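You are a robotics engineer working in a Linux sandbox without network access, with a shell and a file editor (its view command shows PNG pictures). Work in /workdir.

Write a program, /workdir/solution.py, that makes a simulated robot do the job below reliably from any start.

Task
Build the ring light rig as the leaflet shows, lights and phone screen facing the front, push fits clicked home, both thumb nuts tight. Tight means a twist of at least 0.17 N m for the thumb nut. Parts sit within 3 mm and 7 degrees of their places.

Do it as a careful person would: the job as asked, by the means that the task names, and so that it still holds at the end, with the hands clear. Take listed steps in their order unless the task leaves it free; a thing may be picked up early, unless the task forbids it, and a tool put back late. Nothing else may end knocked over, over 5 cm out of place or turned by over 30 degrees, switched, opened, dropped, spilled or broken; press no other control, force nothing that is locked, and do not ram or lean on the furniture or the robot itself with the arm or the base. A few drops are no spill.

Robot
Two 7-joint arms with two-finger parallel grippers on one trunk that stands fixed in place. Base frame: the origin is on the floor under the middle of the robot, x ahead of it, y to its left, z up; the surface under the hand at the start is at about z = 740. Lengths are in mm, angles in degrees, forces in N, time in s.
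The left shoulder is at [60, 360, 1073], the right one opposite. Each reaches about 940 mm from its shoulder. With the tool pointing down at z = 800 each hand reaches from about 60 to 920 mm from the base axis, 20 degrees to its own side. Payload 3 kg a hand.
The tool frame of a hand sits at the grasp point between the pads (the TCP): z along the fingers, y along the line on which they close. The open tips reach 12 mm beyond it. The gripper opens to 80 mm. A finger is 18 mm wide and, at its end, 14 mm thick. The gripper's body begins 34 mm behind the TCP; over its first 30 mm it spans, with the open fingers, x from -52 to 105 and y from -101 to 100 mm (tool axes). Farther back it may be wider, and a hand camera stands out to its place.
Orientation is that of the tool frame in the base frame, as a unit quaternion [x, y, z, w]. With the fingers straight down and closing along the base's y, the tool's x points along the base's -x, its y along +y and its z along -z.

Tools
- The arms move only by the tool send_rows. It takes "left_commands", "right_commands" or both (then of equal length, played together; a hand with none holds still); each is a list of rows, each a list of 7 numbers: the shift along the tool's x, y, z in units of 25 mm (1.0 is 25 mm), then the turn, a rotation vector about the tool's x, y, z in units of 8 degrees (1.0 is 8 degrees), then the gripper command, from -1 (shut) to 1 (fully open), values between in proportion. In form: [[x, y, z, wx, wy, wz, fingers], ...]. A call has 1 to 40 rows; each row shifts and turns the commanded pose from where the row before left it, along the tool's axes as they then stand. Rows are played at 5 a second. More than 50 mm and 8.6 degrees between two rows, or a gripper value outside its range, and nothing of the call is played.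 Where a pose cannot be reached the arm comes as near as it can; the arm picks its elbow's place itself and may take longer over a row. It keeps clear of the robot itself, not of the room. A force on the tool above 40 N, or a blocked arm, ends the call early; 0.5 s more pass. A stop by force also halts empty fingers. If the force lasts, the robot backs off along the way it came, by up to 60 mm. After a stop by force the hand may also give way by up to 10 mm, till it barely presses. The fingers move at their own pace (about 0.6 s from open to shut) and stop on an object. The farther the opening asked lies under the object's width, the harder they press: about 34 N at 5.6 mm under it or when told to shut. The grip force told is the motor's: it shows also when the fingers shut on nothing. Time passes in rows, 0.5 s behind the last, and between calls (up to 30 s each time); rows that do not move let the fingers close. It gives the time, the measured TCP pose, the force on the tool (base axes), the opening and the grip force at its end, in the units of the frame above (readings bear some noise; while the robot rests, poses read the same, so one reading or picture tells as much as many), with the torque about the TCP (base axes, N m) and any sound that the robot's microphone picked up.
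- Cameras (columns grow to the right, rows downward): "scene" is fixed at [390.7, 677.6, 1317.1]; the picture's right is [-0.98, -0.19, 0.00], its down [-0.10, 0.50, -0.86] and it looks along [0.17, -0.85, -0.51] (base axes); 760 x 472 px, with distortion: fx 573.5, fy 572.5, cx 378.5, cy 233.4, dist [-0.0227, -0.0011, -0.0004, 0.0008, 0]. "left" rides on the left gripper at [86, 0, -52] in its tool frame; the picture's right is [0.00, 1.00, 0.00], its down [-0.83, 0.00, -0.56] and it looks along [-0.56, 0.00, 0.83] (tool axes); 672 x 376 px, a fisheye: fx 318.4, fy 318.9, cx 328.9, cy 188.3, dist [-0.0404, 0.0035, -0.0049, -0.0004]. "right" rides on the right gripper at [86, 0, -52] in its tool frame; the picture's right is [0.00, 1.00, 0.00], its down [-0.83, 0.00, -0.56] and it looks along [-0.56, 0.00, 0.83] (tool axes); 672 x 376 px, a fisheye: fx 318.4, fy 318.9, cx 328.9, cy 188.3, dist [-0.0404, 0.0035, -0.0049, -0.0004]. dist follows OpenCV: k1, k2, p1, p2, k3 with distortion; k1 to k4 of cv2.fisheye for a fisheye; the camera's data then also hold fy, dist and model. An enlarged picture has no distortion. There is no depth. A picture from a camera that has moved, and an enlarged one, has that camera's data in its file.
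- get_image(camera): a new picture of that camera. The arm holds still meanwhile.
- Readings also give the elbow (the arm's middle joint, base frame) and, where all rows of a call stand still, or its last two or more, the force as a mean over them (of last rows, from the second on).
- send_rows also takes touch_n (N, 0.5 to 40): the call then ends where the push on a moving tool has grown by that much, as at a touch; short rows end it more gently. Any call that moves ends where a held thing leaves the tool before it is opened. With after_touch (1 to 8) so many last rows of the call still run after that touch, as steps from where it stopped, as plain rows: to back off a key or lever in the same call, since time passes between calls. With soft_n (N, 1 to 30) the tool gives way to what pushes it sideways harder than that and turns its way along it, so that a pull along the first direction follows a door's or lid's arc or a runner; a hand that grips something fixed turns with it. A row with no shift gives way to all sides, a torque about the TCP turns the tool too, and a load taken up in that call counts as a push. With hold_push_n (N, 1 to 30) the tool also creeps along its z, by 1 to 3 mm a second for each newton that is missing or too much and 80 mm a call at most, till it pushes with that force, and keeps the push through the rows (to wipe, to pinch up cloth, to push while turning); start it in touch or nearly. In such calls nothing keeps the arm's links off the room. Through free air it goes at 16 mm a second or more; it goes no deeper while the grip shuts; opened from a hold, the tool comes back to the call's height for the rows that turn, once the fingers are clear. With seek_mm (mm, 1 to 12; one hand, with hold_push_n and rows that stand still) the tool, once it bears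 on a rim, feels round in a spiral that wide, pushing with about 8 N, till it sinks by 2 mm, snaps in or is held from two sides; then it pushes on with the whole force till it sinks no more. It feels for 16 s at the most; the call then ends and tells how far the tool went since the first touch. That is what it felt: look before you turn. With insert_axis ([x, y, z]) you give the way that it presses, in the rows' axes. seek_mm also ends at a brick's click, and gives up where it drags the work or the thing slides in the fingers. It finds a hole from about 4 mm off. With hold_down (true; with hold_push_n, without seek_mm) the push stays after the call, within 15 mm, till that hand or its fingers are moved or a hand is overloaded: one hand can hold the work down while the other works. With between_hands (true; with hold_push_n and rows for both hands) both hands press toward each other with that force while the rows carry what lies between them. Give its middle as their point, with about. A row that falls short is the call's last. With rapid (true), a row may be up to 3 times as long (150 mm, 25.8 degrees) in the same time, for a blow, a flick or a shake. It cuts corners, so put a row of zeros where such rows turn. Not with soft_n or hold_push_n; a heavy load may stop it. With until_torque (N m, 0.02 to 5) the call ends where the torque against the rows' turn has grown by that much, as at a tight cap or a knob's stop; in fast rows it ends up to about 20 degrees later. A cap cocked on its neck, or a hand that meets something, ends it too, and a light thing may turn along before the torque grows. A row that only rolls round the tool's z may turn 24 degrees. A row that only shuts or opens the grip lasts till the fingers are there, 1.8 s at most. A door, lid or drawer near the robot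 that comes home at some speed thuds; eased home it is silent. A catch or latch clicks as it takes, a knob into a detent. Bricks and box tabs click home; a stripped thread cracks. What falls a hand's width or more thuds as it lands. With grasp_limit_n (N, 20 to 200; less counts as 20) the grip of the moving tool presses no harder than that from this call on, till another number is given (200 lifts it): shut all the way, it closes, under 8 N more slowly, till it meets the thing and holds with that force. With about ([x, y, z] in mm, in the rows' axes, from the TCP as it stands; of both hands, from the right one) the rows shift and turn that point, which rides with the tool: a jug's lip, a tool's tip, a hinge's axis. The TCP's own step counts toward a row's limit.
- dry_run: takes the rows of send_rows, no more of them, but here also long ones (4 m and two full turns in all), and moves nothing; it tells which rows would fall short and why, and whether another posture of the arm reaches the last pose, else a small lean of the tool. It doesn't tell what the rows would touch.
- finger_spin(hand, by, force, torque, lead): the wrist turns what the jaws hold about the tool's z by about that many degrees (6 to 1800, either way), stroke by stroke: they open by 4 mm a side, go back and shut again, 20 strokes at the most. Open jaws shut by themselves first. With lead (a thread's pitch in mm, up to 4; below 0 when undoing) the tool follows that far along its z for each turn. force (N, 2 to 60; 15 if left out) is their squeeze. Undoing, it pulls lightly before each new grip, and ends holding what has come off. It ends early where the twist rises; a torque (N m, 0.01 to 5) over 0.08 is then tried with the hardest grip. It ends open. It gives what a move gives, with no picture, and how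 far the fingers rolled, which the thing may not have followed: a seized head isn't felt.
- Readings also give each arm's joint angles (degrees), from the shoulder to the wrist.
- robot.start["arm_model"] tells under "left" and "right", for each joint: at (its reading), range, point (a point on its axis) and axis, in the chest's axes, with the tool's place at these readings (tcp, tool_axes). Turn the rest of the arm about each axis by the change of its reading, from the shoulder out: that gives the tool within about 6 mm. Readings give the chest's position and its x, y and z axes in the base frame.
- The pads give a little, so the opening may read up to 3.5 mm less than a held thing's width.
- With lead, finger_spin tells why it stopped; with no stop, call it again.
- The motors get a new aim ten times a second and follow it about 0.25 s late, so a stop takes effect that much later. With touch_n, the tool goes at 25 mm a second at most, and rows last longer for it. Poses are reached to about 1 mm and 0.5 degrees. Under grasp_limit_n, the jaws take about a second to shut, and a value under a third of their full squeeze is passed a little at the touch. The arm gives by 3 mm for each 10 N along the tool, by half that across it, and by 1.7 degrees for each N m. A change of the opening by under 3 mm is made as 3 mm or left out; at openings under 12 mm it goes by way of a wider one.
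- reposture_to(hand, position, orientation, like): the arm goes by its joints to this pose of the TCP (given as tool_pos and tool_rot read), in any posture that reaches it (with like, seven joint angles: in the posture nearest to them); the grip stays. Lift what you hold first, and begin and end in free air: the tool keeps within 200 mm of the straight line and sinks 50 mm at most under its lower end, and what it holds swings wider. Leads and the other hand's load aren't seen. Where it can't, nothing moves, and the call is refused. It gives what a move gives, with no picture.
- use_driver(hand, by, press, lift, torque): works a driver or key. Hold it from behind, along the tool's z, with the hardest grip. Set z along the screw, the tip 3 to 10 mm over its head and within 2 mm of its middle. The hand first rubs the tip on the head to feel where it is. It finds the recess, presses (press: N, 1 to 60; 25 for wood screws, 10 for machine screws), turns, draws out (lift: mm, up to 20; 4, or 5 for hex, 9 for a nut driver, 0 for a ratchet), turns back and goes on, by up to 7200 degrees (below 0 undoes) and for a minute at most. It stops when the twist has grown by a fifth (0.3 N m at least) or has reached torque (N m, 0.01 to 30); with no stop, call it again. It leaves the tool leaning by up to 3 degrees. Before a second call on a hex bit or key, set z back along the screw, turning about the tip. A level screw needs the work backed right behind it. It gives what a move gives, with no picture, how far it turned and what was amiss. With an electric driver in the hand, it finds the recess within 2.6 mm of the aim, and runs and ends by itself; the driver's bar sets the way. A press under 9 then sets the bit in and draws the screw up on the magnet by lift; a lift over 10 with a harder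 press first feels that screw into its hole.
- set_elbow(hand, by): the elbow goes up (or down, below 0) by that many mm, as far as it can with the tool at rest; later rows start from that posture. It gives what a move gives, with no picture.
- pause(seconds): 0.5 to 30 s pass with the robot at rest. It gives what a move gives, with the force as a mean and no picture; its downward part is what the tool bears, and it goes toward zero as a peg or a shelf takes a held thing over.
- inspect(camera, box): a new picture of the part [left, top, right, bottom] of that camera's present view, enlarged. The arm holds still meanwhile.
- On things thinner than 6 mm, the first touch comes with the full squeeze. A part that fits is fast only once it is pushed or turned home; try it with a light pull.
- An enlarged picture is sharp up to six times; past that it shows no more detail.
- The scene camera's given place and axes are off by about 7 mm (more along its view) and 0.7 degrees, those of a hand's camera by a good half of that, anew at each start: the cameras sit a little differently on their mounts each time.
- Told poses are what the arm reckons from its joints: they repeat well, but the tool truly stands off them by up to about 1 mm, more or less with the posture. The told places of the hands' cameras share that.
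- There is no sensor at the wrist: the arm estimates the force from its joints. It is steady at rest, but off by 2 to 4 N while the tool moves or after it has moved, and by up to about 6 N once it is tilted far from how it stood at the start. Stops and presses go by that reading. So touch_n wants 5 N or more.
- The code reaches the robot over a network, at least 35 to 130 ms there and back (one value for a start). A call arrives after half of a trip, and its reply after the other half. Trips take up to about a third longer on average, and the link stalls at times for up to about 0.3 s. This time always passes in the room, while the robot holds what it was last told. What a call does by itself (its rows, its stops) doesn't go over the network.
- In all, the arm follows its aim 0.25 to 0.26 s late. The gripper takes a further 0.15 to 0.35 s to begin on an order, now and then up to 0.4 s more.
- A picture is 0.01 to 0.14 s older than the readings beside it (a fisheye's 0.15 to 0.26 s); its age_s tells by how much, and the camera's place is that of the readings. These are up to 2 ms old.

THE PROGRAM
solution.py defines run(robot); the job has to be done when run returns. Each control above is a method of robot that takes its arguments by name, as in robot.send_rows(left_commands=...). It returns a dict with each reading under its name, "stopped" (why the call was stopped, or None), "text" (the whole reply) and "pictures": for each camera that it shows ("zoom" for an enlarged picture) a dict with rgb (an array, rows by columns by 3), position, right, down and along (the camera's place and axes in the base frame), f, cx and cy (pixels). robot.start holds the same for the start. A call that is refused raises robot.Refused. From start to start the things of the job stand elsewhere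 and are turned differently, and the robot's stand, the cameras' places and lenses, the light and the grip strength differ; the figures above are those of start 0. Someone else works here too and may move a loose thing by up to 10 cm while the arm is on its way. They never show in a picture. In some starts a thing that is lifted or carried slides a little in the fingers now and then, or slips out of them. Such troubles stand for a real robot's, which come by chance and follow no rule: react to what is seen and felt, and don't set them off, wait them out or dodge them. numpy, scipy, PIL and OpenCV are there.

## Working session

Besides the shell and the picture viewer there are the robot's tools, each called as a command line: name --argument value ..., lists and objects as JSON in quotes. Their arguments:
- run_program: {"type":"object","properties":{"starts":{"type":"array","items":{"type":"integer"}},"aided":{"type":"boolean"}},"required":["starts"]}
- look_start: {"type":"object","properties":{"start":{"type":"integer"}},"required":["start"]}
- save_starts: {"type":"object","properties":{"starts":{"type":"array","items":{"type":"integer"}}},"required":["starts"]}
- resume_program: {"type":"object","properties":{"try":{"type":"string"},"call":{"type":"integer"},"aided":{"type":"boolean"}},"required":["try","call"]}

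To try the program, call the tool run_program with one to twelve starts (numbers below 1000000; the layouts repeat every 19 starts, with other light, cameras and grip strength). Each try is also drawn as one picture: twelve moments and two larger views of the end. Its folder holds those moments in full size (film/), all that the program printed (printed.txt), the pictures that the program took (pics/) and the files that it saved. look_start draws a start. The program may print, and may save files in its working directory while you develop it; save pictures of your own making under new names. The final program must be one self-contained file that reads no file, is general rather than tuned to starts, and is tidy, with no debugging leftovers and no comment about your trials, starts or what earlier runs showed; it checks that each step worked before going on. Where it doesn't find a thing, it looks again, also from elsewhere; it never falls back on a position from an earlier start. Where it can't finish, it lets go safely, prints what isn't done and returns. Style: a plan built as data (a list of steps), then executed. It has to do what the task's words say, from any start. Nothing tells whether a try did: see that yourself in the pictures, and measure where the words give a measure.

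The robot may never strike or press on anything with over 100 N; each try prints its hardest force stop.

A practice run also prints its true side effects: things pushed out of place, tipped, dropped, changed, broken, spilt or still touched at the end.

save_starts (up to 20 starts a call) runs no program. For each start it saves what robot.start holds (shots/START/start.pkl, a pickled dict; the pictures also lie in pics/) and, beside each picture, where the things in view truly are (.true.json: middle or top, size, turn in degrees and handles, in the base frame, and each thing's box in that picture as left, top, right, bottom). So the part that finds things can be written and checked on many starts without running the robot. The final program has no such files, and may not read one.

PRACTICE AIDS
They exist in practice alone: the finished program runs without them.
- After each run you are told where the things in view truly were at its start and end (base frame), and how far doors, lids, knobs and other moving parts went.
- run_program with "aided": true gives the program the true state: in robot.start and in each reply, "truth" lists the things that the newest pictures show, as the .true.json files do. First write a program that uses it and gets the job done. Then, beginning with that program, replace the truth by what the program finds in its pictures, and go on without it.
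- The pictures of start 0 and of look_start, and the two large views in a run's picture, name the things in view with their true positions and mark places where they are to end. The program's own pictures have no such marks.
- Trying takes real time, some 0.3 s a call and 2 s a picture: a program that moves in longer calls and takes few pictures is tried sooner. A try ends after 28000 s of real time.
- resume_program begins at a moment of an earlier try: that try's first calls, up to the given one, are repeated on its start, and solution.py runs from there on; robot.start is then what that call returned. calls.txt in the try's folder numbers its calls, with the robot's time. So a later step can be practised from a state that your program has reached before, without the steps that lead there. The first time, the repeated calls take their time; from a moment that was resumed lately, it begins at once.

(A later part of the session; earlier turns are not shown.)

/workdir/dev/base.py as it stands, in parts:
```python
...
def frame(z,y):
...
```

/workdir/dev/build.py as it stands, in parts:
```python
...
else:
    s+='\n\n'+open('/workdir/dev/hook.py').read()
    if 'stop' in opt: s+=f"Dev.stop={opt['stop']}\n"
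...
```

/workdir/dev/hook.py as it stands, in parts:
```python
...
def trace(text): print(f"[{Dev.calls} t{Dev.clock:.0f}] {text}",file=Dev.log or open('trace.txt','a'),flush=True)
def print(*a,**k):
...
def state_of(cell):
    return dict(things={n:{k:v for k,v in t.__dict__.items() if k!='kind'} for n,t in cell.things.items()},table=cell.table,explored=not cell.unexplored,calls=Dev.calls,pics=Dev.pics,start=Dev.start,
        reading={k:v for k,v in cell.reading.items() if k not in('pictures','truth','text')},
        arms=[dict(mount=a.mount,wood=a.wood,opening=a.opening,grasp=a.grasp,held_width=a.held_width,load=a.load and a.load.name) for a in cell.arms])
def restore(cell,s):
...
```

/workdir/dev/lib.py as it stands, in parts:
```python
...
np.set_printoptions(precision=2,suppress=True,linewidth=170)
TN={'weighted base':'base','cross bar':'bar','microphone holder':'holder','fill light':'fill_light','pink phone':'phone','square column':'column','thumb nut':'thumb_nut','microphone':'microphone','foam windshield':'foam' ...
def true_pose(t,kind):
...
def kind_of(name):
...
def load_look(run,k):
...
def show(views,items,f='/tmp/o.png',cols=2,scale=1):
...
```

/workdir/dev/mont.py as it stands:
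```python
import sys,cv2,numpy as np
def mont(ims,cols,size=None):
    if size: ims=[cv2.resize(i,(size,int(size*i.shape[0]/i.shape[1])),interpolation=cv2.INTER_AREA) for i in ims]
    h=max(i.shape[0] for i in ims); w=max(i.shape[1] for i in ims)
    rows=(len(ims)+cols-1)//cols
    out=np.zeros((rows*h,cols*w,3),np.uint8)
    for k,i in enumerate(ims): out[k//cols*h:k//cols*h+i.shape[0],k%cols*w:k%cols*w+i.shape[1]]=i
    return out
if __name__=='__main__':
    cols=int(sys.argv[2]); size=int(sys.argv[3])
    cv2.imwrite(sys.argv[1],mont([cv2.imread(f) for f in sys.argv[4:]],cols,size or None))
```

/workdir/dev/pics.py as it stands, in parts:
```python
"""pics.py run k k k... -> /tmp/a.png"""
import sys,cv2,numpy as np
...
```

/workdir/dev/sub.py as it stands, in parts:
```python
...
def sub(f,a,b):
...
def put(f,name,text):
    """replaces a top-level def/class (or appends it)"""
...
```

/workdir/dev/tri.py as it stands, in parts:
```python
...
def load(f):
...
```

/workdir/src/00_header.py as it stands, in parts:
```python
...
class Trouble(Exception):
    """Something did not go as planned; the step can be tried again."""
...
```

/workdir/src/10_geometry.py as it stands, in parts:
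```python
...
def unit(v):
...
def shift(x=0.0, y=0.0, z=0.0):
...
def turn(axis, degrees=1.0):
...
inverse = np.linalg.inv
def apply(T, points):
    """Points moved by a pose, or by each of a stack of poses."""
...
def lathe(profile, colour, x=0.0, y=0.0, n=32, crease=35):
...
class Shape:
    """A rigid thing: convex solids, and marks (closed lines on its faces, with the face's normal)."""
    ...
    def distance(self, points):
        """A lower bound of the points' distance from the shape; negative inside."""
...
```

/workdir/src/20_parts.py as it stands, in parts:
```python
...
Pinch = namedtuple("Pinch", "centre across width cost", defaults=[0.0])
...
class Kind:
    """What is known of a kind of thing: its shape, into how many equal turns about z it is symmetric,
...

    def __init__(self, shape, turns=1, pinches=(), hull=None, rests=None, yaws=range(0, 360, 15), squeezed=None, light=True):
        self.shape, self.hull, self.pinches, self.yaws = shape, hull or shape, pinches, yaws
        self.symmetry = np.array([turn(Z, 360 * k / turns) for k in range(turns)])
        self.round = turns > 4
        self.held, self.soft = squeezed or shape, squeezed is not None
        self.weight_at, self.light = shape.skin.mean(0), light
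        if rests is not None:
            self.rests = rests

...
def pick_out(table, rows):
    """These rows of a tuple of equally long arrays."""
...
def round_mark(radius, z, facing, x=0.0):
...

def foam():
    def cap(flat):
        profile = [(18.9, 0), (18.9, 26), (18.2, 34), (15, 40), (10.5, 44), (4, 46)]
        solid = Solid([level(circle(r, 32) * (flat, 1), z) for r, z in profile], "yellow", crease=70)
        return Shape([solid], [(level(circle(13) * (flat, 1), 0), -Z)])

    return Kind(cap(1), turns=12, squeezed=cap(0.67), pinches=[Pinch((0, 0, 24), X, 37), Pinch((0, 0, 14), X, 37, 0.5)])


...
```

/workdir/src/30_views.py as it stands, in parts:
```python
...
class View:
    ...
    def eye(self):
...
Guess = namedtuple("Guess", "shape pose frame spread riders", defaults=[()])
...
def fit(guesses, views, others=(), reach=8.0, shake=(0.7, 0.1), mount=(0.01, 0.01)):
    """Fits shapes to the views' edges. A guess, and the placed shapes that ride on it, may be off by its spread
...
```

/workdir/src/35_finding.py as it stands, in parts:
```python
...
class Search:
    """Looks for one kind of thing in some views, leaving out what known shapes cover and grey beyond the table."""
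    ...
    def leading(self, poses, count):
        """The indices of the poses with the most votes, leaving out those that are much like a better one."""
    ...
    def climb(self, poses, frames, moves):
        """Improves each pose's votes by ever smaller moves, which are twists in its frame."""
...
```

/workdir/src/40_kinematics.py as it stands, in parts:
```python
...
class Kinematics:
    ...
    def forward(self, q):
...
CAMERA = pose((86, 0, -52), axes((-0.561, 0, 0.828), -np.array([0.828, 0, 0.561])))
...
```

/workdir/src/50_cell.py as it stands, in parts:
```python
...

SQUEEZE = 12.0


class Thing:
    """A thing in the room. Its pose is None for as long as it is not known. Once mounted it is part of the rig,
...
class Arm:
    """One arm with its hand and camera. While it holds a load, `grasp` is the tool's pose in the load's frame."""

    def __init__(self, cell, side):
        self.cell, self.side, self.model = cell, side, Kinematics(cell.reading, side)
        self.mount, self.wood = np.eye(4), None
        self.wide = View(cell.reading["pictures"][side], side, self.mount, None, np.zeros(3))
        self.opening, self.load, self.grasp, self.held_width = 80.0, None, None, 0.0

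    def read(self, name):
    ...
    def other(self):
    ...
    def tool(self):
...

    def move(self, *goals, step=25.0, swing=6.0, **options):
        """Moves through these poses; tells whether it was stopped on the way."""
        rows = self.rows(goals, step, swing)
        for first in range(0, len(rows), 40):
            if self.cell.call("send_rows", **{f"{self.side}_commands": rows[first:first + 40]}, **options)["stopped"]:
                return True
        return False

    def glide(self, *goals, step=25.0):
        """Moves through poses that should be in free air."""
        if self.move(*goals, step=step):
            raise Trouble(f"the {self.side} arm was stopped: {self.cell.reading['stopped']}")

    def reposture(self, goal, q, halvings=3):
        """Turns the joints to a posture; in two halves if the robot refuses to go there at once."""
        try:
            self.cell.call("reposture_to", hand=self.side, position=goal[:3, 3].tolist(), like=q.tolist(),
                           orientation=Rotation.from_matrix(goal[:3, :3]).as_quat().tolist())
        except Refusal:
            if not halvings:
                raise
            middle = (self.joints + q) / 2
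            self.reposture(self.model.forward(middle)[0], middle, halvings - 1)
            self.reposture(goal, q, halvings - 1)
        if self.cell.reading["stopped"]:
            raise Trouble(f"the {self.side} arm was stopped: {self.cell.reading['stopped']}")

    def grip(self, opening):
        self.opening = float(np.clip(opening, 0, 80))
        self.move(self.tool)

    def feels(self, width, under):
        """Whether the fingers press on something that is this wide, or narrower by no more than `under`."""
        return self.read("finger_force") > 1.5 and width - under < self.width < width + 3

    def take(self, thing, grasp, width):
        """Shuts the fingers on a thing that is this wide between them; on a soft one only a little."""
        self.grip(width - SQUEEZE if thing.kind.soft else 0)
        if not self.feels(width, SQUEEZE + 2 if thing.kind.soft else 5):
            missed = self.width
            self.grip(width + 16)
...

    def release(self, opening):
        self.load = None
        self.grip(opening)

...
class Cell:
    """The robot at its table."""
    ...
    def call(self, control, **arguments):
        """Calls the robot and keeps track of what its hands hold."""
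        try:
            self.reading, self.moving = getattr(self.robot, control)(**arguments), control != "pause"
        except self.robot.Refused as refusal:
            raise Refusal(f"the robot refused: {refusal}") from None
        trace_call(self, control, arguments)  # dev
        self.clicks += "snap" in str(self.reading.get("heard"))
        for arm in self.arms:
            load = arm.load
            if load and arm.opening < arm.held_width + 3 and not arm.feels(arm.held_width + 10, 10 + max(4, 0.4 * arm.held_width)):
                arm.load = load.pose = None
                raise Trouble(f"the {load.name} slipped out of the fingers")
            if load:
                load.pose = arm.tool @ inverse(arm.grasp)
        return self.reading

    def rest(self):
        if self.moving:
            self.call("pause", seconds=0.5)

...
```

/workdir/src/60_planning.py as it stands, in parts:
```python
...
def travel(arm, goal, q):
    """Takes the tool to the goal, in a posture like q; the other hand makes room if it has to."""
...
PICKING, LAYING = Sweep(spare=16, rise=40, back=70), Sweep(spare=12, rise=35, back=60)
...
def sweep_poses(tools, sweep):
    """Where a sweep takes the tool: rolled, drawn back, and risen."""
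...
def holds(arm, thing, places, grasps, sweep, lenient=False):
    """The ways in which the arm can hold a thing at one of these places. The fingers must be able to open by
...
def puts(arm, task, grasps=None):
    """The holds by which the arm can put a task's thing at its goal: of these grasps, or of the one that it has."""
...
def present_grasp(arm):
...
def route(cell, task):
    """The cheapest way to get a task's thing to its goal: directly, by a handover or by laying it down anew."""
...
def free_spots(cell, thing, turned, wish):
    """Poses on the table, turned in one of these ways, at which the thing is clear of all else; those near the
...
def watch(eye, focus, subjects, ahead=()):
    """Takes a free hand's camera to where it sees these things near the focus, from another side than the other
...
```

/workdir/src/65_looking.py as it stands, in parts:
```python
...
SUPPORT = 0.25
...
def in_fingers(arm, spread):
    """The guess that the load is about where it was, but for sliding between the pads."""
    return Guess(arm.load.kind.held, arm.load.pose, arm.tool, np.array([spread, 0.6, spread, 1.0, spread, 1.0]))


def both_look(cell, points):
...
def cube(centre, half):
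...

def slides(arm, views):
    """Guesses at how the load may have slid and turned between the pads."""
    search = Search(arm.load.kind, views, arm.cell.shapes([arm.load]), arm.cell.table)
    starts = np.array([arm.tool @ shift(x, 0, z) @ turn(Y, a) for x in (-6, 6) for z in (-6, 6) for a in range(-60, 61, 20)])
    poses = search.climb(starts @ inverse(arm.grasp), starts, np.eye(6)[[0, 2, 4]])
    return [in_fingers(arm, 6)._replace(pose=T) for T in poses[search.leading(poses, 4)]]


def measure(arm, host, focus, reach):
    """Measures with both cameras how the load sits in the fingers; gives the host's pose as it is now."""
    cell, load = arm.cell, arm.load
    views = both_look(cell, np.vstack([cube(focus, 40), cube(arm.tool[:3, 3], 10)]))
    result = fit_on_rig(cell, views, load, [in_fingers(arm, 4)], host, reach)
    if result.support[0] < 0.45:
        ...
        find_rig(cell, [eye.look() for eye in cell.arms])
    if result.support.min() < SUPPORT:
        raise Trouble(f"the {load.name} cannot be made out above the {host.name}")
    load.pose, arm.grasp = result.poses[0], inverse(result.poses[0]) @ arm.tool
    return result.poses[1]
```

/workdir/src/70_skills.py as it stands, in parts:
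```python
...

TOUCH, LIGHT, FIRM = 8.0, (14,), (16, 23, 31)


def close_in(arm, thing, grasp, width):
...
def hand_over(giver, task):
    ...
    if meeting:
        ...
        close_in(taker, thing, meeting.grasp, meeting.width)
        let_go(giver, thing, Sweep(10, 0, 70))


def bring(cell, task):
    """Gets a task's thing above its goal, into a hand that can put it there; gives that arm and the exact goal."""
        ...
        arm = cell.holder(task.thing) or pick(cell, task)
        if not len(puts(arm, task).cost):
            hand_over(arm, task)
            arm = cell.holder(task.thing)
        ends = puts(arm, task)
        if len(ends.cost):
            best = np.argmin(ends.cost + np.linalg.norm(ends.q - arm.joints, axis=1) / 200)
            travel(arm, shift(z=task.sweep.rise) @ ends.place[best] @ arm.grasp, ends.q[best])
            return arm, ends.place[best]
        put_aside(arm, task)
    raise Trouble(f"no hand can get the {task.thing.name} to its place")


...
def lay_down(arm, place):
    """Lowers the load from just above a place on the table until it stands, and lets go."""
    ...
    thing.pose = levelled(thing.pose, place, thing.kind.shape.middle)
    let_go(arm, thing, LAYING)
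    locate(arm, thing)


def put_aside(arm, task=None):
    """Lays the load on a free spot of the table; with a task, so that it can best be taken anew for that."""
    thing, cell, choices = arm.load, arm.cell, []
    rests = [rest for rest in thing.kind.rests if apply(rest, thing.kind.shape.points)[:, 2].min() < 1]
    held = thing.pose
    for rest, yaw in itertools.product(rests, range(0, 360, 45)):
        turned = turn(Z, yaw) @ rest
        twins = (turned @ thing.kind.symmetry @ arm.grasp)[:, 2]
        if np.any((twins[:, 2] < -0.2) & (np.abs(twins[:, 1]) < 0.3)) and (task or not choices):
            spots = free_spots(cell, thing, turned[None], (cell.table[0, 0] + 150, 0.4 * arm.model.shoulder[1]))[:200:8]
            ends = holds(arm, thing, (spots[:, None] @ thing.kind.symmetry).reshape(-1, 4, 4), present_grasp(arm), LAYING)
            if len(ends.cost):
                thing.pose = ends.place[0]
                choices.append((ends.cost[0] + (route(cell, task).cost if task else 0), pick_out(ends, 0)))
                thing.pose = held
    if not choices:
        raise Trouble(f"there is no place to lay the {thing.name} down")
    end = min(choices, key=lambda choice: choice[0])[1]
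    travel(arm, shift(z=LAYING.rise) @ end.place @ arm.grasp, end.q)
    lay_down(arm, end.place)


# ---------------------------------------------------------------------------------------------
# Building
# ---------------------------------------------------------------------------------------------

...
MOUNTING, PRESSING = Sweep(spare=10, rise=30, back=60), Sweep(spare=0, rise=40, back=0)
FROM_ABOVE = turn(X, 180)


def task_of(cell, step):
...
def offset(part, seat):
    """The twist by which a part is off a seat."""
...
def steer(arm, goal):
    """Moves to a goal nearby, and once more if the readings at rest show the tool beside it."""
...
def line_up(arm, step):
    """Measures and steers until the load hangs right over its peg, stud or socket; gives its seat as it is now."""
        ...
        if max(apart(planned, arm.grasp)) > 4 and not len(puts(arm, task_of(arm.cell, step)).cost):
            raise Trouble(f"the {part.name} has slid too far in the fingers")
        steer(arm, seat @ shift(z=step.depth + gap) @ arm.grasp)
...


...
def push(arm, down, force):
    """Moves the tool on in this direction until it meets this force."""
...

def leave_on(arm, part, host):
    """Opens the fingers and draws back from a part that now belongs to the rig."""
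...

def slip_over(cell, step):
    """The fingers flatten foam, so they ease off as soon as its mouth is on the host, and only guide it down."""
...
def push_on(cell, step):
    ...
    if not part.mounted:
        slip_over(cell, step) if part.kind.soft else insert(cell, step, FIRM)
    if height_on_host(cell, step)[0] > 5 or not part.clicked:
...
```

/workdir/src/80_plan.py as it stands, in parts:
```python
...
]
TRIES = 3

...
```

```bash
cd /workdir && cat > dev/t11.py <<'E'
from lib import *
import types
run=sys.argv[1]
def trace_look(*a): pass
def mkcell(d):
    c=Cell.__new__(Cell); c.things={}
    for n,t in d['state']['things'].items():
        c.things[n]=Thing(n,kind_of(n)); c.things[n].__dict__.update(t)
    c.table=d['state']['table']; return c
for k in map(int,sys.argv[2:]):
    d=load_look(run,k); cell=mkcell(d); views=d['views']; part,host=[cell.things[n] for n in d['things']]
    rig,bar=cell.rig([part]),cell.things['cross bar']; loose=cell.shapes(rig+[part])
    tr={t['name']:np.array(t['centre']) for t in d['truth']}
    g=Guess(part.kind.shape,d['poses'][0],d['poses'][0],np.ones(6)); out=[]
    for angle in (-2.8,-1.4,0,1.4,2.8):
        rock = bar.pose @ turn(Y, angle) @ inverse(bar.pose)
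        shapes = [(thing.kind.shape, rock @ thing.pose if thing.rocks else thing.pose) for thing in rig]
        w=Guess(*shapes.pop(rig.index(host)), host.pose, np.array([3, 3, 0.5, 0.2, 0.2, 2]), shapes)
        r=fit([g,w],views,loose,4); out.append(f"{r.support[1]:.3f} {(apply(r.poses[1],host.kind.shape.middle)-tr[host.name]).round(1)}")
        if angle==0: mv=r.poses[1]@inverse(w.pose); items=[(w.shape,r.poses[1])]+[(s,mv@T) for s,T in shapes]+[(part.kind.shape,r.poses[0])]
    print(k,'prior',(apply(host.pose,host.kind.shape.middle)-tr[host.name]).round(1),*out,sep=' | ')
show(views,items,'/tmp/a.png')
E
cd dev && python3 t11.py 021_start1 38 39 41 42 43 44 40
```

```text
38 | prior | [ 1.4  1.4 -0.5] | 0.365 [-0.2  4.5 -5.3] | 0.433 [-0.   2.9 -2.7] | 0.435 [ 0.   1.2 -0.4] | 0.402 [0.1 0.1 1.7] | 0.330 [ 0.3 -0.6  4.2]
39 | prior | [-0.2  1.6 -0.5] | 0.356 [-0.2  4.6 -5.4] | 0.420 [-0.1  2.1 -2.5] | 0.429 [-0.   0.4 -0.3] | 0.402 [ 0.1 -0.8  1.8] | 0.322 [ 0.3 -1.6  4.6]
41 | prior | [-0.2  1.  -0.5] | 0.357 [-0.4  4.4 -5.2] | 0.434 [-0.4  2.4 -2.5] | 0.432 [-0.2  1.9 -0.5] | 0.393 [ 0.1 -1.1  1.8] | 0.302 [ 0.2 -1.8  4.6]
42 | prior | [-0.1  1.7 -0.5] | 0.349 [-0.9  5.2 -5.4] | 0.426 [-0.7  2.6 -2.5] | 0.432 [-0.5  0.9 -0.3] | 0.418 [-0.4 -0.2  1.7] | 0.294 [-0.2 -1.2  4.3]
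43 | prior | [-0.4  0.7 -0.5] | 0.341 [-0.8  5.3 -5.6] | 0.410 [-0.7  2.6 -2.5] | 0.415 [-0.6  2.  -0.5] | 0.402 [-0.4 -0.6  1.8] | 0.313 [-0.2 -1.4  4.6]
44 | prior | [-0.5  1.9 -0.5] | 0.350 [-0.8  4.8 -5.2] | 0.424 [-0.7  2.7 -2.6] | 0.421 [-0.5  2.1 -0.6] | 0.389 [-0.3 -0.8  1.8] | 0.312 [-0.2 -1.   4.5]
40 | prior | [ 0.1  0.4 -0.5] | 0.350 [-0.2  4.4 -5.3] | 0.423 [-0.1  2.3 -2.6] | 0.420 [-0.   1.6 -0.6] | 0.397 [ 0.2 -1.   1.7] | 0.315 [ 0.3 -1.7  4.5]
```

View /tmp/a.png

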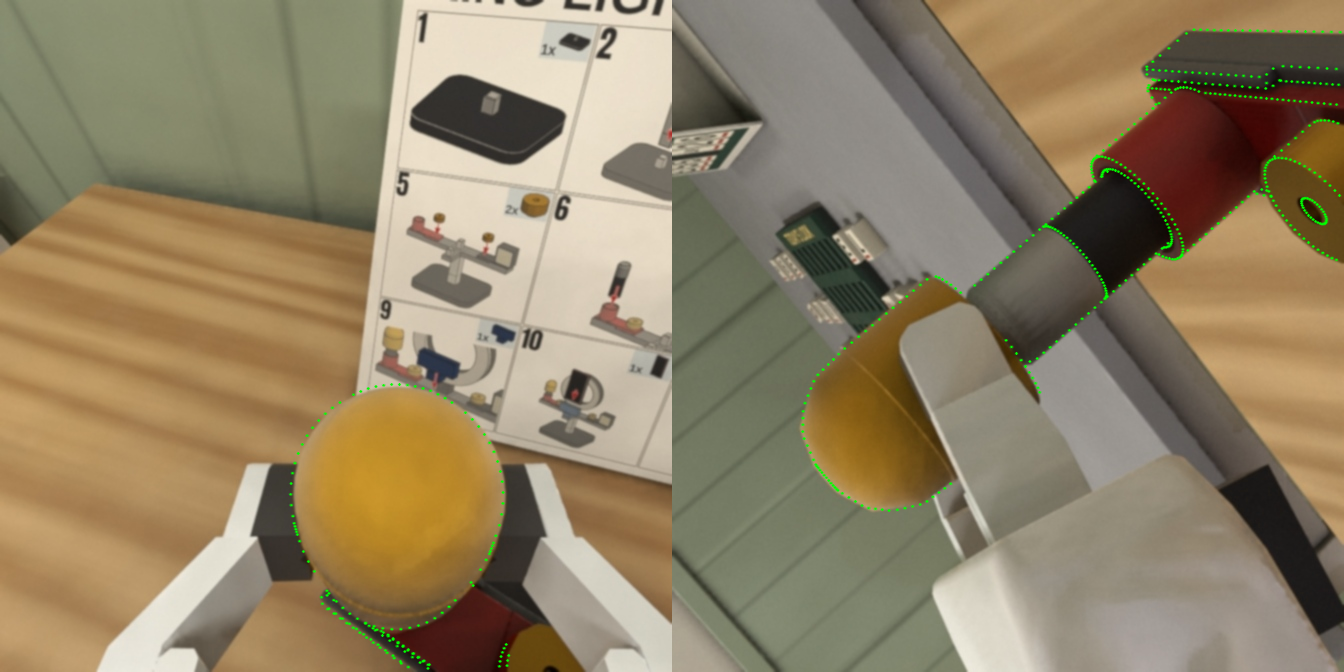

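```bash
cd /workdir/dev && python3 - <<'E'
from sub import *
put('src/20_parts.py','foam','''
def foam():
    shape = Shape([lathe([(18.9, 0), (18.9, 26), (18.2, 34), (15, 40), (10.5, 44), (4, 46)], "yellow", crease=70)],
                  [round_mark(13, 0, -1)])
    return Kind(shape, turns=12, soft=True, pinches=[Pinch((0, 0, 22), X, 38), Pinch((0, 0, 14), X, 38, 0.3)])
''')
sub('src/20_parts.py','squeezed=None, light=True):','soft=False, light=True):')
sub('src/20_parts.py','''        self.held, self.soft = squeezed or shape, squeezed is not None
        self.weight_at, self.light = shape.skin.mean(0), light
''','''        self.weight_at, self.soft, self.light = shape.skin.mean(0), soft, light
''')
sub('src/65_looking.py','arm.load.kind.held','arm.load.kind.shape')
sub('src/50_cell.py','''SQUEEZE = 12.0


''','')
s=open('/workdir/src/50_cell.py').read()
a=s.index('    def move(self'); b=s.index('    def release(self')
s=s[:a]+'''    def move(self, *goals, step=25.0, swing=6.0, **options):
        """Moves through these poses; tells whether it was stopped on the way."""
        rows = self.rows(goals, step, swing)
        for first in range(0, len(rows), 40):
            if self.cell.call("send_rows", **{f"{self.side}_commands": rows[first:first + 40]}, **options)["stopped"]:
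                return not self.cell.faint_hold() or self.move(goals[-1], step=step, swing=swing, **options)
        return False

    def glide(self, *goals, step=25.0):
        """Moves through poses that should be in free air."""
        if self.move(*goals, step=step):
            raise Trouble(f"the {self.side} arm was stopped: {self.cell.reading['stopped']}")

    def reposture(self, goal, q, halvings=3):
        """Turns the joints to a posture; in two halves if the robot refuses to go there at once."""
        try:
            self.cell.call("reposture_to", hand=self.side, position=goal[:3, 3].tolist(), like=q.tolist(),
                           orientation=Rotation.from_matrix(goal[:3, :3]).as_quat().tolist())
        except Refusal:
            if not halvings:
                raise
            middle = (self.joints + q) / 2
            self.reposture(self.model.forward(middle)[0], middle, halvings - 1)
            self.reposture(goal, q, halvings - 1)
        if self.cell.faint_hold():
            self.reposture(goal, q, halvings)
        if self.cell.reading["stopped"]:
            raise Trouble(f"the {self.side} arm was stopped: {self.cell.reading['stopped']}")

    def grip(self, opening):
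        self.opening = float(np.clip(opening, 0, 80))
        self.move(self.tool)

    def feels(self, width, force=3.0):
        """Whether the fingers press on something that is about this wide."""
        return self.read("finger_force") > force and width - 5 < self.width < width + 3

    def take(self, thing, grasp, width):
        """Shuts the fingers on a thing that is this wide between them; on a soft one so little that it stays round."""
        if thing.kind.soft:
            self.grip(width)
        self.grip(width - 3.5 if thing.kind.soft else 0)
        if not self.feels(width, 0.25 if thing.kind.soft else 3):
            missed = self.width
            self.grip(width + 16)
            raise Trouble(f"the fingers shut to {missed:.0f} mm and did not find the {thing.name}")
        self.load, self.grasp, self.held_width = thing, grasp, self.width

'''+s[b:]
s=s.replace('''            if load and arm.opening < arm.held_width + 3 and not arm.feels(arm.held_width + 10, 10 + max(4, 0.4 * arm.held_width)):
''','''            if load and not load.kind.soft and (arm.read("finger_force") < 3 or arm.width < 0.6 * arm.held_width - 1):
''')
s=s.replace('''    def rest(self):''','''    def faint_hold(self):
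        """Whether the last call ended only because the light hold on a soft load could no longer be felt."""
        return "left the tool" in str(self.reading["stopped"]) and any(arm.load.kind.soft for arm in self.arms if arm.load)

    def rest(self):''')
open('/workdir/src/50_cell.py','w').write(s)
put('src/70_skills.py','let_go','''
def let_go(arm, sweep):
    arm.release(arm.held_width + sweep.spare + (6 if arm.load.kind.soft else 2))
    arm.glide(arm.tool @ shift(z=-sweep.back), step=12)
''')
sub('src/70_skills.py','let_go(giver, thing, ','let_go(giver, ')
sub('src/70_skills.py','let_go(arm, thing, LAYING)','let_go(arm, LAYING)')
put('src/70_skills.py','leave_on','')
put('src/70_skills.py','slip_over','')
put('src/70_skills.py','fetch','')
put('src/70_skills.py','insert','''
def lower(arm, step, seat, forces, short):
    """Lowers the load onto its host, and pushes with each of these forces in turn until it clicks or is no more
    than `short` above its seat. Tells whether it got past the rim; of a soft load only the cameras can tell."""
    part, cell, clicks = arm.load, arm.cell, arm.cell.clicks
    if part.kind.soft:
        arm.move(seat @ shift(z=5) @ arm.grasp, step=1.5, touch_n=TOUCH)
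        host = measure(arm, cell.things[step.host], seat[:3, 3], 7)
        trace(f"lowered {offset(part, host @ shift(*step.seat)).round(1)}")  # dev
        return offset(part, host @ shift(*step.seat))[2] < step.depth - 12
    arm.move(seat @ shift(z=-15) @ arm.grasp, step=1.5, touch_n=TOUCH)
    for force in forces:
        height = offset(part, seat)[2]
        trace(f"lowered {offset(part, seat).round(1)}")  # dev
        if height < short + 1.5 or cell.clicks > clicks or force > forces[0] and height > step.depth - 5:
            break
        push(arm, -seat[:3, 2], force)
    trace(f"pushed {offset(part, seat).round(1)}")  # dev
    return offset(part, seat)[2] < step.depth - 5


def insert(cell, step, forces, short=-np.inf):
    """Fetches a part and puts it on its host. If it only meets the rim, it is lifted, lined up anew and aimed a
    little nearer to the watching camera or farther from it, for that is the way in which pictures tell least."""
    task, host = task_of(cell, step), cell.things[step.host]
    arm, place = bring(cell, task)
    part, clicks = arm.load, cell.clicks
    watch(arm.other, apply(place, (0, 0, step.depth)), [part, host], sweep_poses(place @ arm.grasp, task.sweep))
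    away = unit((place - arm.other.tool @ CAMERA)[:3, 3] * (1, 1, 0))
    for nudge in (0, -1.5, 1.5, 0):
        seat = shift(*nudge * away) @ line_up(arm, step)
        if nudge:
            steer(arm, shift(*nudge * away) @ arm.tool)
        if lower(arm, step, seat, forces, short):
            let_go(arm, task.sweep)
            part.mounted, part.clicked = True, cell.clicks > clicks
            part.rocks = host.rocks or part is cell.things["cross bar"]
            return
        arm.glide(shift(z=step.depth + 10 - offset(part, seat)[2]) @ arm.tool, step=8)
    raise Trouble(f"the {part.name} does not go onto the {host.name}")
''')
sub('src/70_skills.py','slip_over(cell, step) if part.kind.soft else insert(cell, step, FIRM)','insert(cell, step, FIRM)')
put('src/65_looking.py','slides','''
def slides(arm, views):
    """Guesses at how the load may have slid and turned, without leaving the pads."""
    kind = arm.load.kind
    search = Search(kind, views, arm.cell.shapes([arm.load]), arm.cell.table)
    starts = np.array([arm.tool @ shift(x, 0, z) @ turn(Y, a) for x in (-6, 6) for z in (-6, 6) for a in range(-60, 61, 20)])
    poses = search.climb(starts @ inverse(arm.grasp), starts, np.eye(6)[[0, 2, 4]])
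    poses = poses[kind.hull.distance((inverse(poses) @ arm.tool)[:, :3, 3]) < 12]
    return [in_fingers(arm, 6)._replace(pose=T) for T in poses[search.leading(poses, 4)]] if len(poses) else []
''')
sub('src/65_looking.py','''    if result.support.min() < SUPPORT:
        raise Trouble(f"the {load.name} cannot be made out above the {host.name}")
''','''        raise Trouble(f"the {host.name} cannot be made out")
    if result.support[0] < SUPPORT + 0.1:
        raise Astray(f"the {load.name} cannot be made out in the fingers")
''')
open('/workdir/src/00_header.py','a').write('''class Astray(Trouble):
    """A load does not sit in the fingers as it should; it has to be laid down and taken anew."""


''')
sub('src/70_skills.py','''raise Trouble(f"the {part.name} has slid too far in the fingers")''','''raise Astray(f"the {part.name} has slid too far in the fingers")''')
E
sed -n '/^def leading/,/^    def [a-z]/p;/    def leading/,/^$/p' ../src/35_finding.py; sed -n '/^def holds/,$p' ../src/60_planning.py
```

```text
    def leading(self, poses, count):
        """The indices of the poses with the most votes, leaving out those that are much like a better one."""
        kept, corners = [], np.array(list(itertools.product(*zip(self.shape.low, self.shape.high))))
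        alike = max(4, 0.12 * np.median(self.shape.high - self.shape.low))
        for k in np.argsort(-self.votes(poses, 400)[0]):
            twins = apply(poses[k] @ self.kind.symmetry, corners)[:, None]
            if not kept or np.linalg.norm(twins - apply(poses[kept], corners), axis=3).max(2).min() > alike:
                kept.append(k)
                if len(kept) == count:
                    break
        return kept

def holds(arm, thing, places, grasps, sweep, lenient=False):
    """The ways in which the arm can hold a thing at one of these places. The fingers must be able to open by
    sweep.spare there, and the hand to rise, to draw back and to roll as far as the sweep says."""
    cell, (place, number) = arm.cell, np.indices((len(places), len(grasps.poses))).reshape(2, -1)
    gap, most_strain = (0.0, 14) if lenient else (2.0, 8)
    tools = places[place] @ grasps.poses[number]
    tilt, slant = np.degrees(np.arccos(np.clip(-tools[:, 2, 2], -1, 1))), np.abs(tools[:, 2, 1])
    cost = grasps.costs[number] + (tilt / 55) ** 2 + 8 * slant * (1 - slant)
    found = Holds(number, grasps.poses[number], grasps.widths[number], places[place], tools, cost)
    reach = np.linalg.norm(tools[:, :3, 3] - 207 * tools[:, :3, 2] - arm.model.shoulder, axis=1)
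    found = pick_out(found, (tilt < 110) & (reach < 800))
    least = np.full(len(found.cost), 12.0)
    for k in range(len(sweep.rolls) + 5):
        centres, radii = hand_balls(sweep_poses(found.place @ found.grasp, sweep)[k], np.minimum(found.width + sweep.spare, 80))
        radii = radii + 4 * (radii > 11)
        keep = (above_table(centres, radii) > 0.85 * gap) & (before_robot(centres, radii) > 0)
        least[keep] = np.minimum(least[keep], cell.room(centres[keep], radii, [thing], 12))
        found, least = pick_out(found, keep & (least > gap)), least[keep & (least > gap)]
    q, strain = arm.model.postures(found.place @ found.grasp)
    found = pick_out(found._replace(q=q, cost=found.cost + strain + 2 * (1 - least / 12) ** 2), strain < most_strain)
    for k in {0, len(sweep.rolls) - 1, -3, -1}:
        q, reached = arm.model.solve(sweep_poses(found.place @ found.grasp, sweep)[k], found.q, 10, relax=0.0)
        balls = arm.model.balls(q)
        free = np.minimum(cell.room(*balls, [thing]), above_table(*balls))
        found = pick_out(found, reached & (free > 8 + 2 * gap) & (arm.model.strain(q) < most_strain + 1))
    return pick_out(found, np.argsort(found.cost))


def best_per_grasp(found):
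    """The cheapest hold of each grasp, in the order of their costs."""
    return pick_out(found, np.sort(np.unique(found.number, return_index=True)[1]))


def picks(arm, thing):
    """The holds by which the arm can lift a thing from where it lies; those that have failed cost more."""
    grasps, twins = thing.kind.grasps, thing.pose @ thing.kind.symmetry
    flat = np.abs((twins[:, None] @ grasps.poses)[..., 2, 1]) < 0.2
    found = holds(arm, thing, twins[flat.any(1)], pick_out(grasps, flat.any(0)), PICKING)
    tools, cost = found.place @ found.grasp, found.cost.copy()
    cost[np.abs(tools[:, 2, 1]) > 0.2] = np.inf
    cost += [3 * alike(tool, thing.bad_grasps, 15) for tool in tools]
    found = found._replace(number=np.flatnonzero(flat.any(0))[found.number], cost=cost)
    return best_per_grasp(pick_out(found, np.argsort(cost)[:np.isfinite(cost).sum()]))


def puts(arm, task, grasps=None):
    """The holds by which the arm can put a task's thing at its goal: of these grasps, or of the one that it has."""
    places = task.goal @ task.thing.kind.symmetry
    return holds(arm, task.thing, places, grasps or present_grasp(arm), task.sweep, lenient=grasps is None)


def present_grasp(arm):
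    return Grasps(arm.grasp[None], np.array([arm.held_width]), np.zeros(1))


def exchange(giver, thing, grasp, width, wanted):
    """How a giver with this grasp can hand a thing over so that the taker has one of the wanted holds; or None."""
    taker, cell, rng = giver.other, giver.cell, np.random.default_rng(0)
    seconds = (thing.kind.symmetry[:, None] @ wanted.grasp).reshape(-1, 4, 4)
    widths, cost = np.tile(wanted.width, len(thing.kind.symmetry)), np.tile(wanted.cost, len(thing.kind.symmetry))
    given = joined(*[(centres[0], radii) for back in (0, 20, 40, 60)
                     for centres, radii in [hand_balls(grasp @ shift(z=-back), min(width + 10, 80))]])
    for back in (0, 20, 45):
        gap = ball_gap(*hand_balls(seconds @ shift(z=-back), np.minimum(widths + 14, 80)), given)
        seconds, widths, cost = seconds[gap > 3], widths[gap > 3], (cost + np.clip(1 - gap / 15, 0, 1))[gap > 3]
    if not len(cost):
        return None
    cost = cost + seconds[:, :3, 2] @ grasp[:3, 2]
    pair = rng.choice(np.argsort(cost)[:40], 6000)
    at = np.tile(np.eye(4), (len(pair), 1, 1))
    at[:, :3, :3] = Rotation.random(len(pair), rng).as_matrix()
    at[:, :3, 3] = rng.uniform((cell.table[0, 0] + 70, -220, 860), (cell.table[0, 0] + 260, 220, 1100), (len(pair), 3))
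    at = at @ shift(*-grasp[:3, 3])
    tools, toward = {giver: at @ grasp, taker: at @ seconds[pair]}, -np.sign(giver.model.shoulder[1])
    keep = np.all([(T[:, 2, 2] < 0.1) & (T[:, 0, 2] > -0.5) for T in tools.values()], 0)
    keep = np.flatnonzero(keep & (toward * (tools[giver][:, 1, 2] - tools[taker][:, 1, 2]) > 0.5))[:400]
    at, pair, total, q = at[keep], pair[keep], cost[pair[keep]] + at[keep, 2, 3] / 150 - 6, {}
    points = apply(at, thing.kind.outer_points)
    free = np.minimum(cell.room(points, np.zeros(points.shape[1]), [thing], 40), above_table(points, 0))
    for arm in tools:
        tools[arm] = tools[arm][keep]
        q[arm], strain = arm.model.postures(tools[arm])
        back, reached = arm.model.solve(tools[arm] @ shift(z=-70), q[arm], 10, relax=0.0)
        for balls in arm.balls(q[arm]), arm.balls(back):
            free = np.min([free, cell.room(*balls, [thing], 40), above_table(*balls)], 0)
        total = np.where(reached, total + strain, np.inf)
    for k in np.argsort(np.where(free > 30, total, np.inf))[:30]:
        arms = [arm.model.balls(q[arm][k]) for arm in (giver, taker)]
        wholes = [(centres[0], radii) for arm in (taker, giver) for centres, radii in [arm.balls(q[arm][k][None])]]
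        if free[k] > 30 and total[k] < 30 and min(ball_gap(*links, whole)[0] for links, whole in zip(arms, wholes)) > 40:
            return Exchange(total[k], at[k], seconds[pair[k]], widths[pair[k]], q[giver][k], q[taker][k])
    return None


def route(cell, task):
    """The cheapest way to get a task's thing to its goal: directly, by a handover or by laying it down anew."""
    best, options = Route(np.inf, None, None), {arm: picks(arm, task.thing) for arm in cell.arms}
    for arm, found in options.items():
        if len(found.cost) and found.cost[0] + LAYING_ANEW < best.cost:
            best = Route(found.cost[0] + LAYING_ANEW, arm, pick_out(found, 0))
    for arm, found in options.items():
        for first in range(0, len(found.cost), 24):
            some = pick_out(found, slice(first, first + 24))
            if some.cost[0] > best.cost - 0.3:
                break
            ends = puts(arm, task, Grasps(some.grasp, some.width, some.cost))
            if len(ends.cost) and ends.cost[0] < best.cost:
                best = Route(ends.cost[0], arm, pick_out(some, ends.number[0]))
    for arm, found in options.items():
        if best.cost > HANDOVER + 3 and len(found.cost) and task.thing.kind.light:
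            wanted, tried = best_per_grasp(puts(arm.other, task, task.thing.kind.grasps)), []
            for hold in (pick_out(found, k) for k in range(len(found.cost) * bool(len(wanted.cost)))):
                if len(tried) < 10 and hold.cost + wanted.cost[0] + HANDOVER < best.cost and not alike(hold.grasp, tried, 25):
                    tried.append(hold.grasp)
                    meeting = exchange(arm, task.thing, hold.grasp, hold.width, wanted)
                    if meeting and hold.cost + meeting.cost + HANDOVER < best.cost:
                        best = Route(hold.cost + meeting.cost + HANDOVER, arm, hold)
    return best


def alike(T, others, within):
    """Whether one of the other poses is within so many mm and degrees of this one."""
    return any(max(apart(T, other)) < within for other in others)


def free_spots(cell, thing, turned, wish):
    """Poses on the table, turned in one of these ways, at which the thing is clear of all else; those near the
    wished position and with room about them come first."""
    spots = np.mgrid[tuple(slice(low, high, 15) for low, high in cell.table.T)].reshape(2, -1).T
    spots = np.array([shift(x, y, TABLE) for x, y in spots[np.argsort(np.linalg.norm(spots - wish, axis=1))[:2000]]])
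    poses = (spots[:, None] @ turned).reshape(-1, 4, 4)
    points = thing.kind.outer_points[::2]
    poses = poses[inside(cell.table, apply(poses, points), 15).all(1)]
    room = np.concatenate([cell.room(apply(part, points), np.zeros(len(points)), [thing], 40)
                           for part in np.array_split(poses, 1 + len(poses) // 1000)])
    cost = np.linalg.norm(poses[:, :2, 3] - wish, axis=1) / 100 + 3 * (1 - room / 40) ** 2
    return poses[room > 12][np.argsort(cost[room > 12])]


def vantages(eye, focus, elevations, distances, ahead=()):
    """The poses from which a free hand's camera faces the focus, its present one among them if it does. They keep
    clear of the other arm, also when that goes on to the tool poses ahead."""
    cell, worker = eye.cell, eye.other
    centres, radii = worker.balls(worker.model.solve(np.array([worker.tool, *ahead]), worker.joints, 10, relax=0.0)[0])
    busy = centres.reshape(-1, 3), np.tile(radii, len(centres))
    tools = [eye.tool] * bool(angle_between(apply(inverse(eye.tool @ CAMERA), focus), Z) < 18)
    for azimuth, elevation, far in itertools.product(range(0, 360, 20), elevations, distances):
        outward = (turn(Z, azimuth) @ turn(Y, -elevation))[:3, 0]
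        camera = pose(focus + far * outward, axes(-outward, Z))
        tools += [camera @ turn(Z, roll) @ inverse(CAMERA) for roll in (0, 50, -50, 100, -100, 180)]
    tools = np.array(tools)
    hand = hand_balls(tools, eye.width)
    tools = tools[np.min([cell.room(*hand, enough=40), above_table(*hand), before_robot(*hand), ball_gap(*hand, busy) - 20], 0) > 30]
    q, strain = eye.model.postures(tools)
    links = eye.model.balls(q)
    free = np.min([cell.room(*links, enough=40), above_table(*links), ball_gap(*links, busy) - 20], 0)
    found = Vantages(tools, (tools @ CAMERA)[:, :3, 3], q, strain + np.linalg.norm(q - eye.joints, axis=1) / 150)
    return pick_out(found, (free > 30) & np.isfinite(strain))


def take_up(eye, found, cost):
    """Takes a camera to the cheapest of some vantages that it can get to."""
    cost = found.cost + cost
    for _ in range(min(6, len(cost))):
        best = np.argmin(cost)
        if reach_for(eye, found.tool[best], found.q[best]):
            return
        cost = cost + 5 * (np.linalg.norm(found.q - found.q[best], axis=1) < 70)
    raise Trouble(f"the {eye.side} camera finds no place to look from")


def watch(eye, focus, subjects, ahead=()):
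    """Takes a free hand's camera to where it sees these things near the focus, from another side than the other
    hand's camera does."""
    found, busy = vantages(eye, focus, (12, 28, 48), (220, 320, 450), ahead), eye.other.balls()
    first, shapes = unit((eye.other.tool @ CAMERA)[:3, 3] - focus), eye.cell.shapes()
    cost = np.linalg.norm(found.camera - focus, axis=1) / 200 + 1 / (1.01 - (unit(found.camera - focus) @ first) ** 2)
    cameras, which = np.unique(found.camera.round(), axis=0, return_inverse=True)
    for thing in subjects:
        points = apply(thing.pose, thing.kind.hull.skin + thing.kind.hull.skin_normal)
        points = points[np.argsort(np.linalg.norm(points - focus, axis=1))[:300]]
        seen = np.array([in_sight(points[::max(1, len(points) // 40)], camera, busy, shapes).mean() for camera in cameras])
        cost -= 1.5 * np.log(0.01 + seen[which])
    take_up(eye, found, cost)
```

```bash
cd /workdir/dev && python3 - <<'E'
from sub import *
put('src/00_header.py','Astray','')
sub('src/70_skills.py','raise Astray(','raise Trouble(')
sub('src/65_looking.py','''        raise Astray(f"the {load.name} cannot''','''        arm.sure = False
        raise Trouble(f"the {load.name} cannot''')
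sub('src/50_cell.py','''        self.load, self.grasp, self.held_width = thing, grasp, self.width
''','''        self.load, self.grasp, self.held_width, self.sure = thing, grasp, self.width, True
''')
sub('src/50_cell.py','''self.opening, self.load, self.grasp, self.held_width = 80.0, None, None, 0.0''','''self.opening, self.load, self.grasp, self.held_width, self.sure = 80.0, None, None, 0.0, True''')
sub('src/50_cell.py','''    """One arm with its hand and camera. While it holds a load, `grasp` is the tool's pose in the load's frame."""''',
'''    """One arm with its hand and camera. While it holds a load, `grasp` is the tool's pose in the load's frame,
    and `sure` tells whether that can be trusted."""''')
sub('src/70_skills.py','''        if not len(puts(arm, task).cost):
            hand_over''','''        if arm.sure and not len(puts(arm, task).cost):
            hand_over''')
sub('src/70_skills.py','''        if len(ends.cost):
            best = np.argmin''','''        if arm.sure and len(ends.cost):
            best = np.argmin''')
put('src/70_skills.py','put_aside','''
def put_aside(arm, task=None):
    """Lays the load on a free spot of the table; with a task, so that it can best be taken anew for that.
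    If the grasp allows none of the poses in which it rests, it is set down as it hangs."""
    thing, cell, held, choices = arm.load, arm.cell, arm.load.pose, []
    lowest = lambda T: apply(T, thing.kind.shape.points)[:, 2].min()
    hanging = FROM_ABOVE @ inverse(arm.grasp)
    hanging = shift(z=-min(lowest(hanging), -15)) @ hanging
    wish = (cell.table[0, 0] + 150, 0.4 * arm.model.shoulder[1])
    for rest, yaw in itertools.product([rest for rest in thing.kind.rests if lowest(rest) < 1] + [hanging], range(0, 360, 45)):
        turned = turn(Z, yaw) @ rest
        twins = (turned @ thing.kind.symmetry @ arm.grasp)[:, 2]
        if np.any((twins[:, 2] < -0.2) & (np.abs(twins[:, 1]) < 0.3)) and (not choices or task and rest is not hanging):
            spots = free_spots(cell, thing, turned[None], wish)[:200:8, None] @ thing.kind.symmetry
            ends = holds(arm, thing, spots.reshape(-1, 4, 4), present_grasp(arm), LAYING, lenient=rest is hanging)
            if len(ends.cost):
                thing.pose = ends.place[0]
                choices.append((ends.cost[0] + (route(cell, task).cost if task else 0), pick_out(ends, 0)))
                thing.pose = held
    if not choices:
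        raise Trouble(f"there is no place to lay the {thing.name} down")
    end = min(choices, key=lambda choice: choice[0])[1]
    travel(arm, shift(z=LAYING.rise) @ end.place @ arm.grasp, end.q)
    lay_down(arm, end.place)
''')
sub('src/70_skills.py','''FROM_ABOVE = turn(X, 180)
''','')
sub('src/70_skills.py','''TOUCH, LIGHT, FIRM = 8.0, (14,), (16, 23, 31)
''','''TOUCH, LIGHT, FIRM = 8.0, (14,), (16, 23, 31)
FROM_ABOVE = turn(X, 180)
''')
sub('src/65_looking.py','''cube(arm.tool[:3, 3], 10)]))
''','''cube(arm.tool[:3, 3], 10)])) + both_look(cell, None)
''')
sub('src/80_plan.py','TRIES = 3','TRIES = 5')
sub('dev/hook.py',"held_width=a.held_width,","held_width=a.held_width,sure=a.sure,")
E
cd .. && python3 dev/build.py dev resume=runs/016_start1/state9.pkl
```

```text
resume at call 404
2217 lines
```

resume_program --try "016_start1" --call 404 --aided true

```text
start 1: the program ran to its end; ended at 1554 s after 203 calls; force stops 0; side effects: none; picture: runs/022_start1/film.png
truly, at the start (base frame, mm): weighted base middle [706.0, -244.0, 761.0], turned 64.0 degrees; cross bar middle [702.0, -45.0, 756.0], turned 177.0 degrees; microphone holder middle [451.0, -159.0, 756.0], turned -106.0 degrees; fill light middle [499.0, 124.0, 766.0], turned -102.0 degrees; pink phone middle [676.0, -448.0, 823.0], turned -61.0 degrees; square column middle [573.0, -419.0, 802.0], turned -123.0 degrees; thumb nut middle [552.0, -213.0, 748.0], turned 33.0 degrees; thumb nut middle [555.0, -323.0, 748.0], turned -131.0 degrees; microphone middle [473.0, 12.0, 751.0], turned 21.0 degrees; foam windshield middle [769.0, 124.0, 758.0], turned -164.0 degrees; ring light middle [741.0, -602.0, 752.0], turned -90.0 degrees; phone cradle middle [515.0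, -550.0, 753.0], turned -62.0 degrees; phone rest middle [676.0, -448.0, 755.0], turned -61.0 degrees
truly, at the end (base frame, mm): weighted base middle [730.0, -221.0, 761.0], turned -105.0 degrees; cross bar middle [716.0, -217.0, 865.0], turned -105.0 degrees; microphone holder middle [764.0, -126.0, 879.0], turned -105.0 degrees; fill light middle [712.0, -323.0, 889.0], turned -105.0 degrees; pink phone middle [681.0, -206.0, 956.0], turned -105.0 degrees; square column middle [740.0, -223.0, 822.0], turned -105.0 degrees; thumb nut middle [757.0, -155.0, 877.0], turned 50.0 degrees; thumb nut middle [721.0, -290.0, 877.0], turned 140.0 degrees; microphone middle [769.0, -102.0, 904.0], turned 136.0 degrees; foam windshield middle [767.0, -101.0, 937.0], turned -165.0 degrees; ring light middle [740.0, -223.0, 956.0], turned -105.0 degrees; phone cradle middle [688.0, -209.0, 886.0], turned 75.0 degrees
phone: the phone is not on the phone cradle
phone: the phone is no longer where it was
phone: no hand can get at the phone
phone: no hand can get at the phone
phone: no hand can get at the phone
Not done: phone
```

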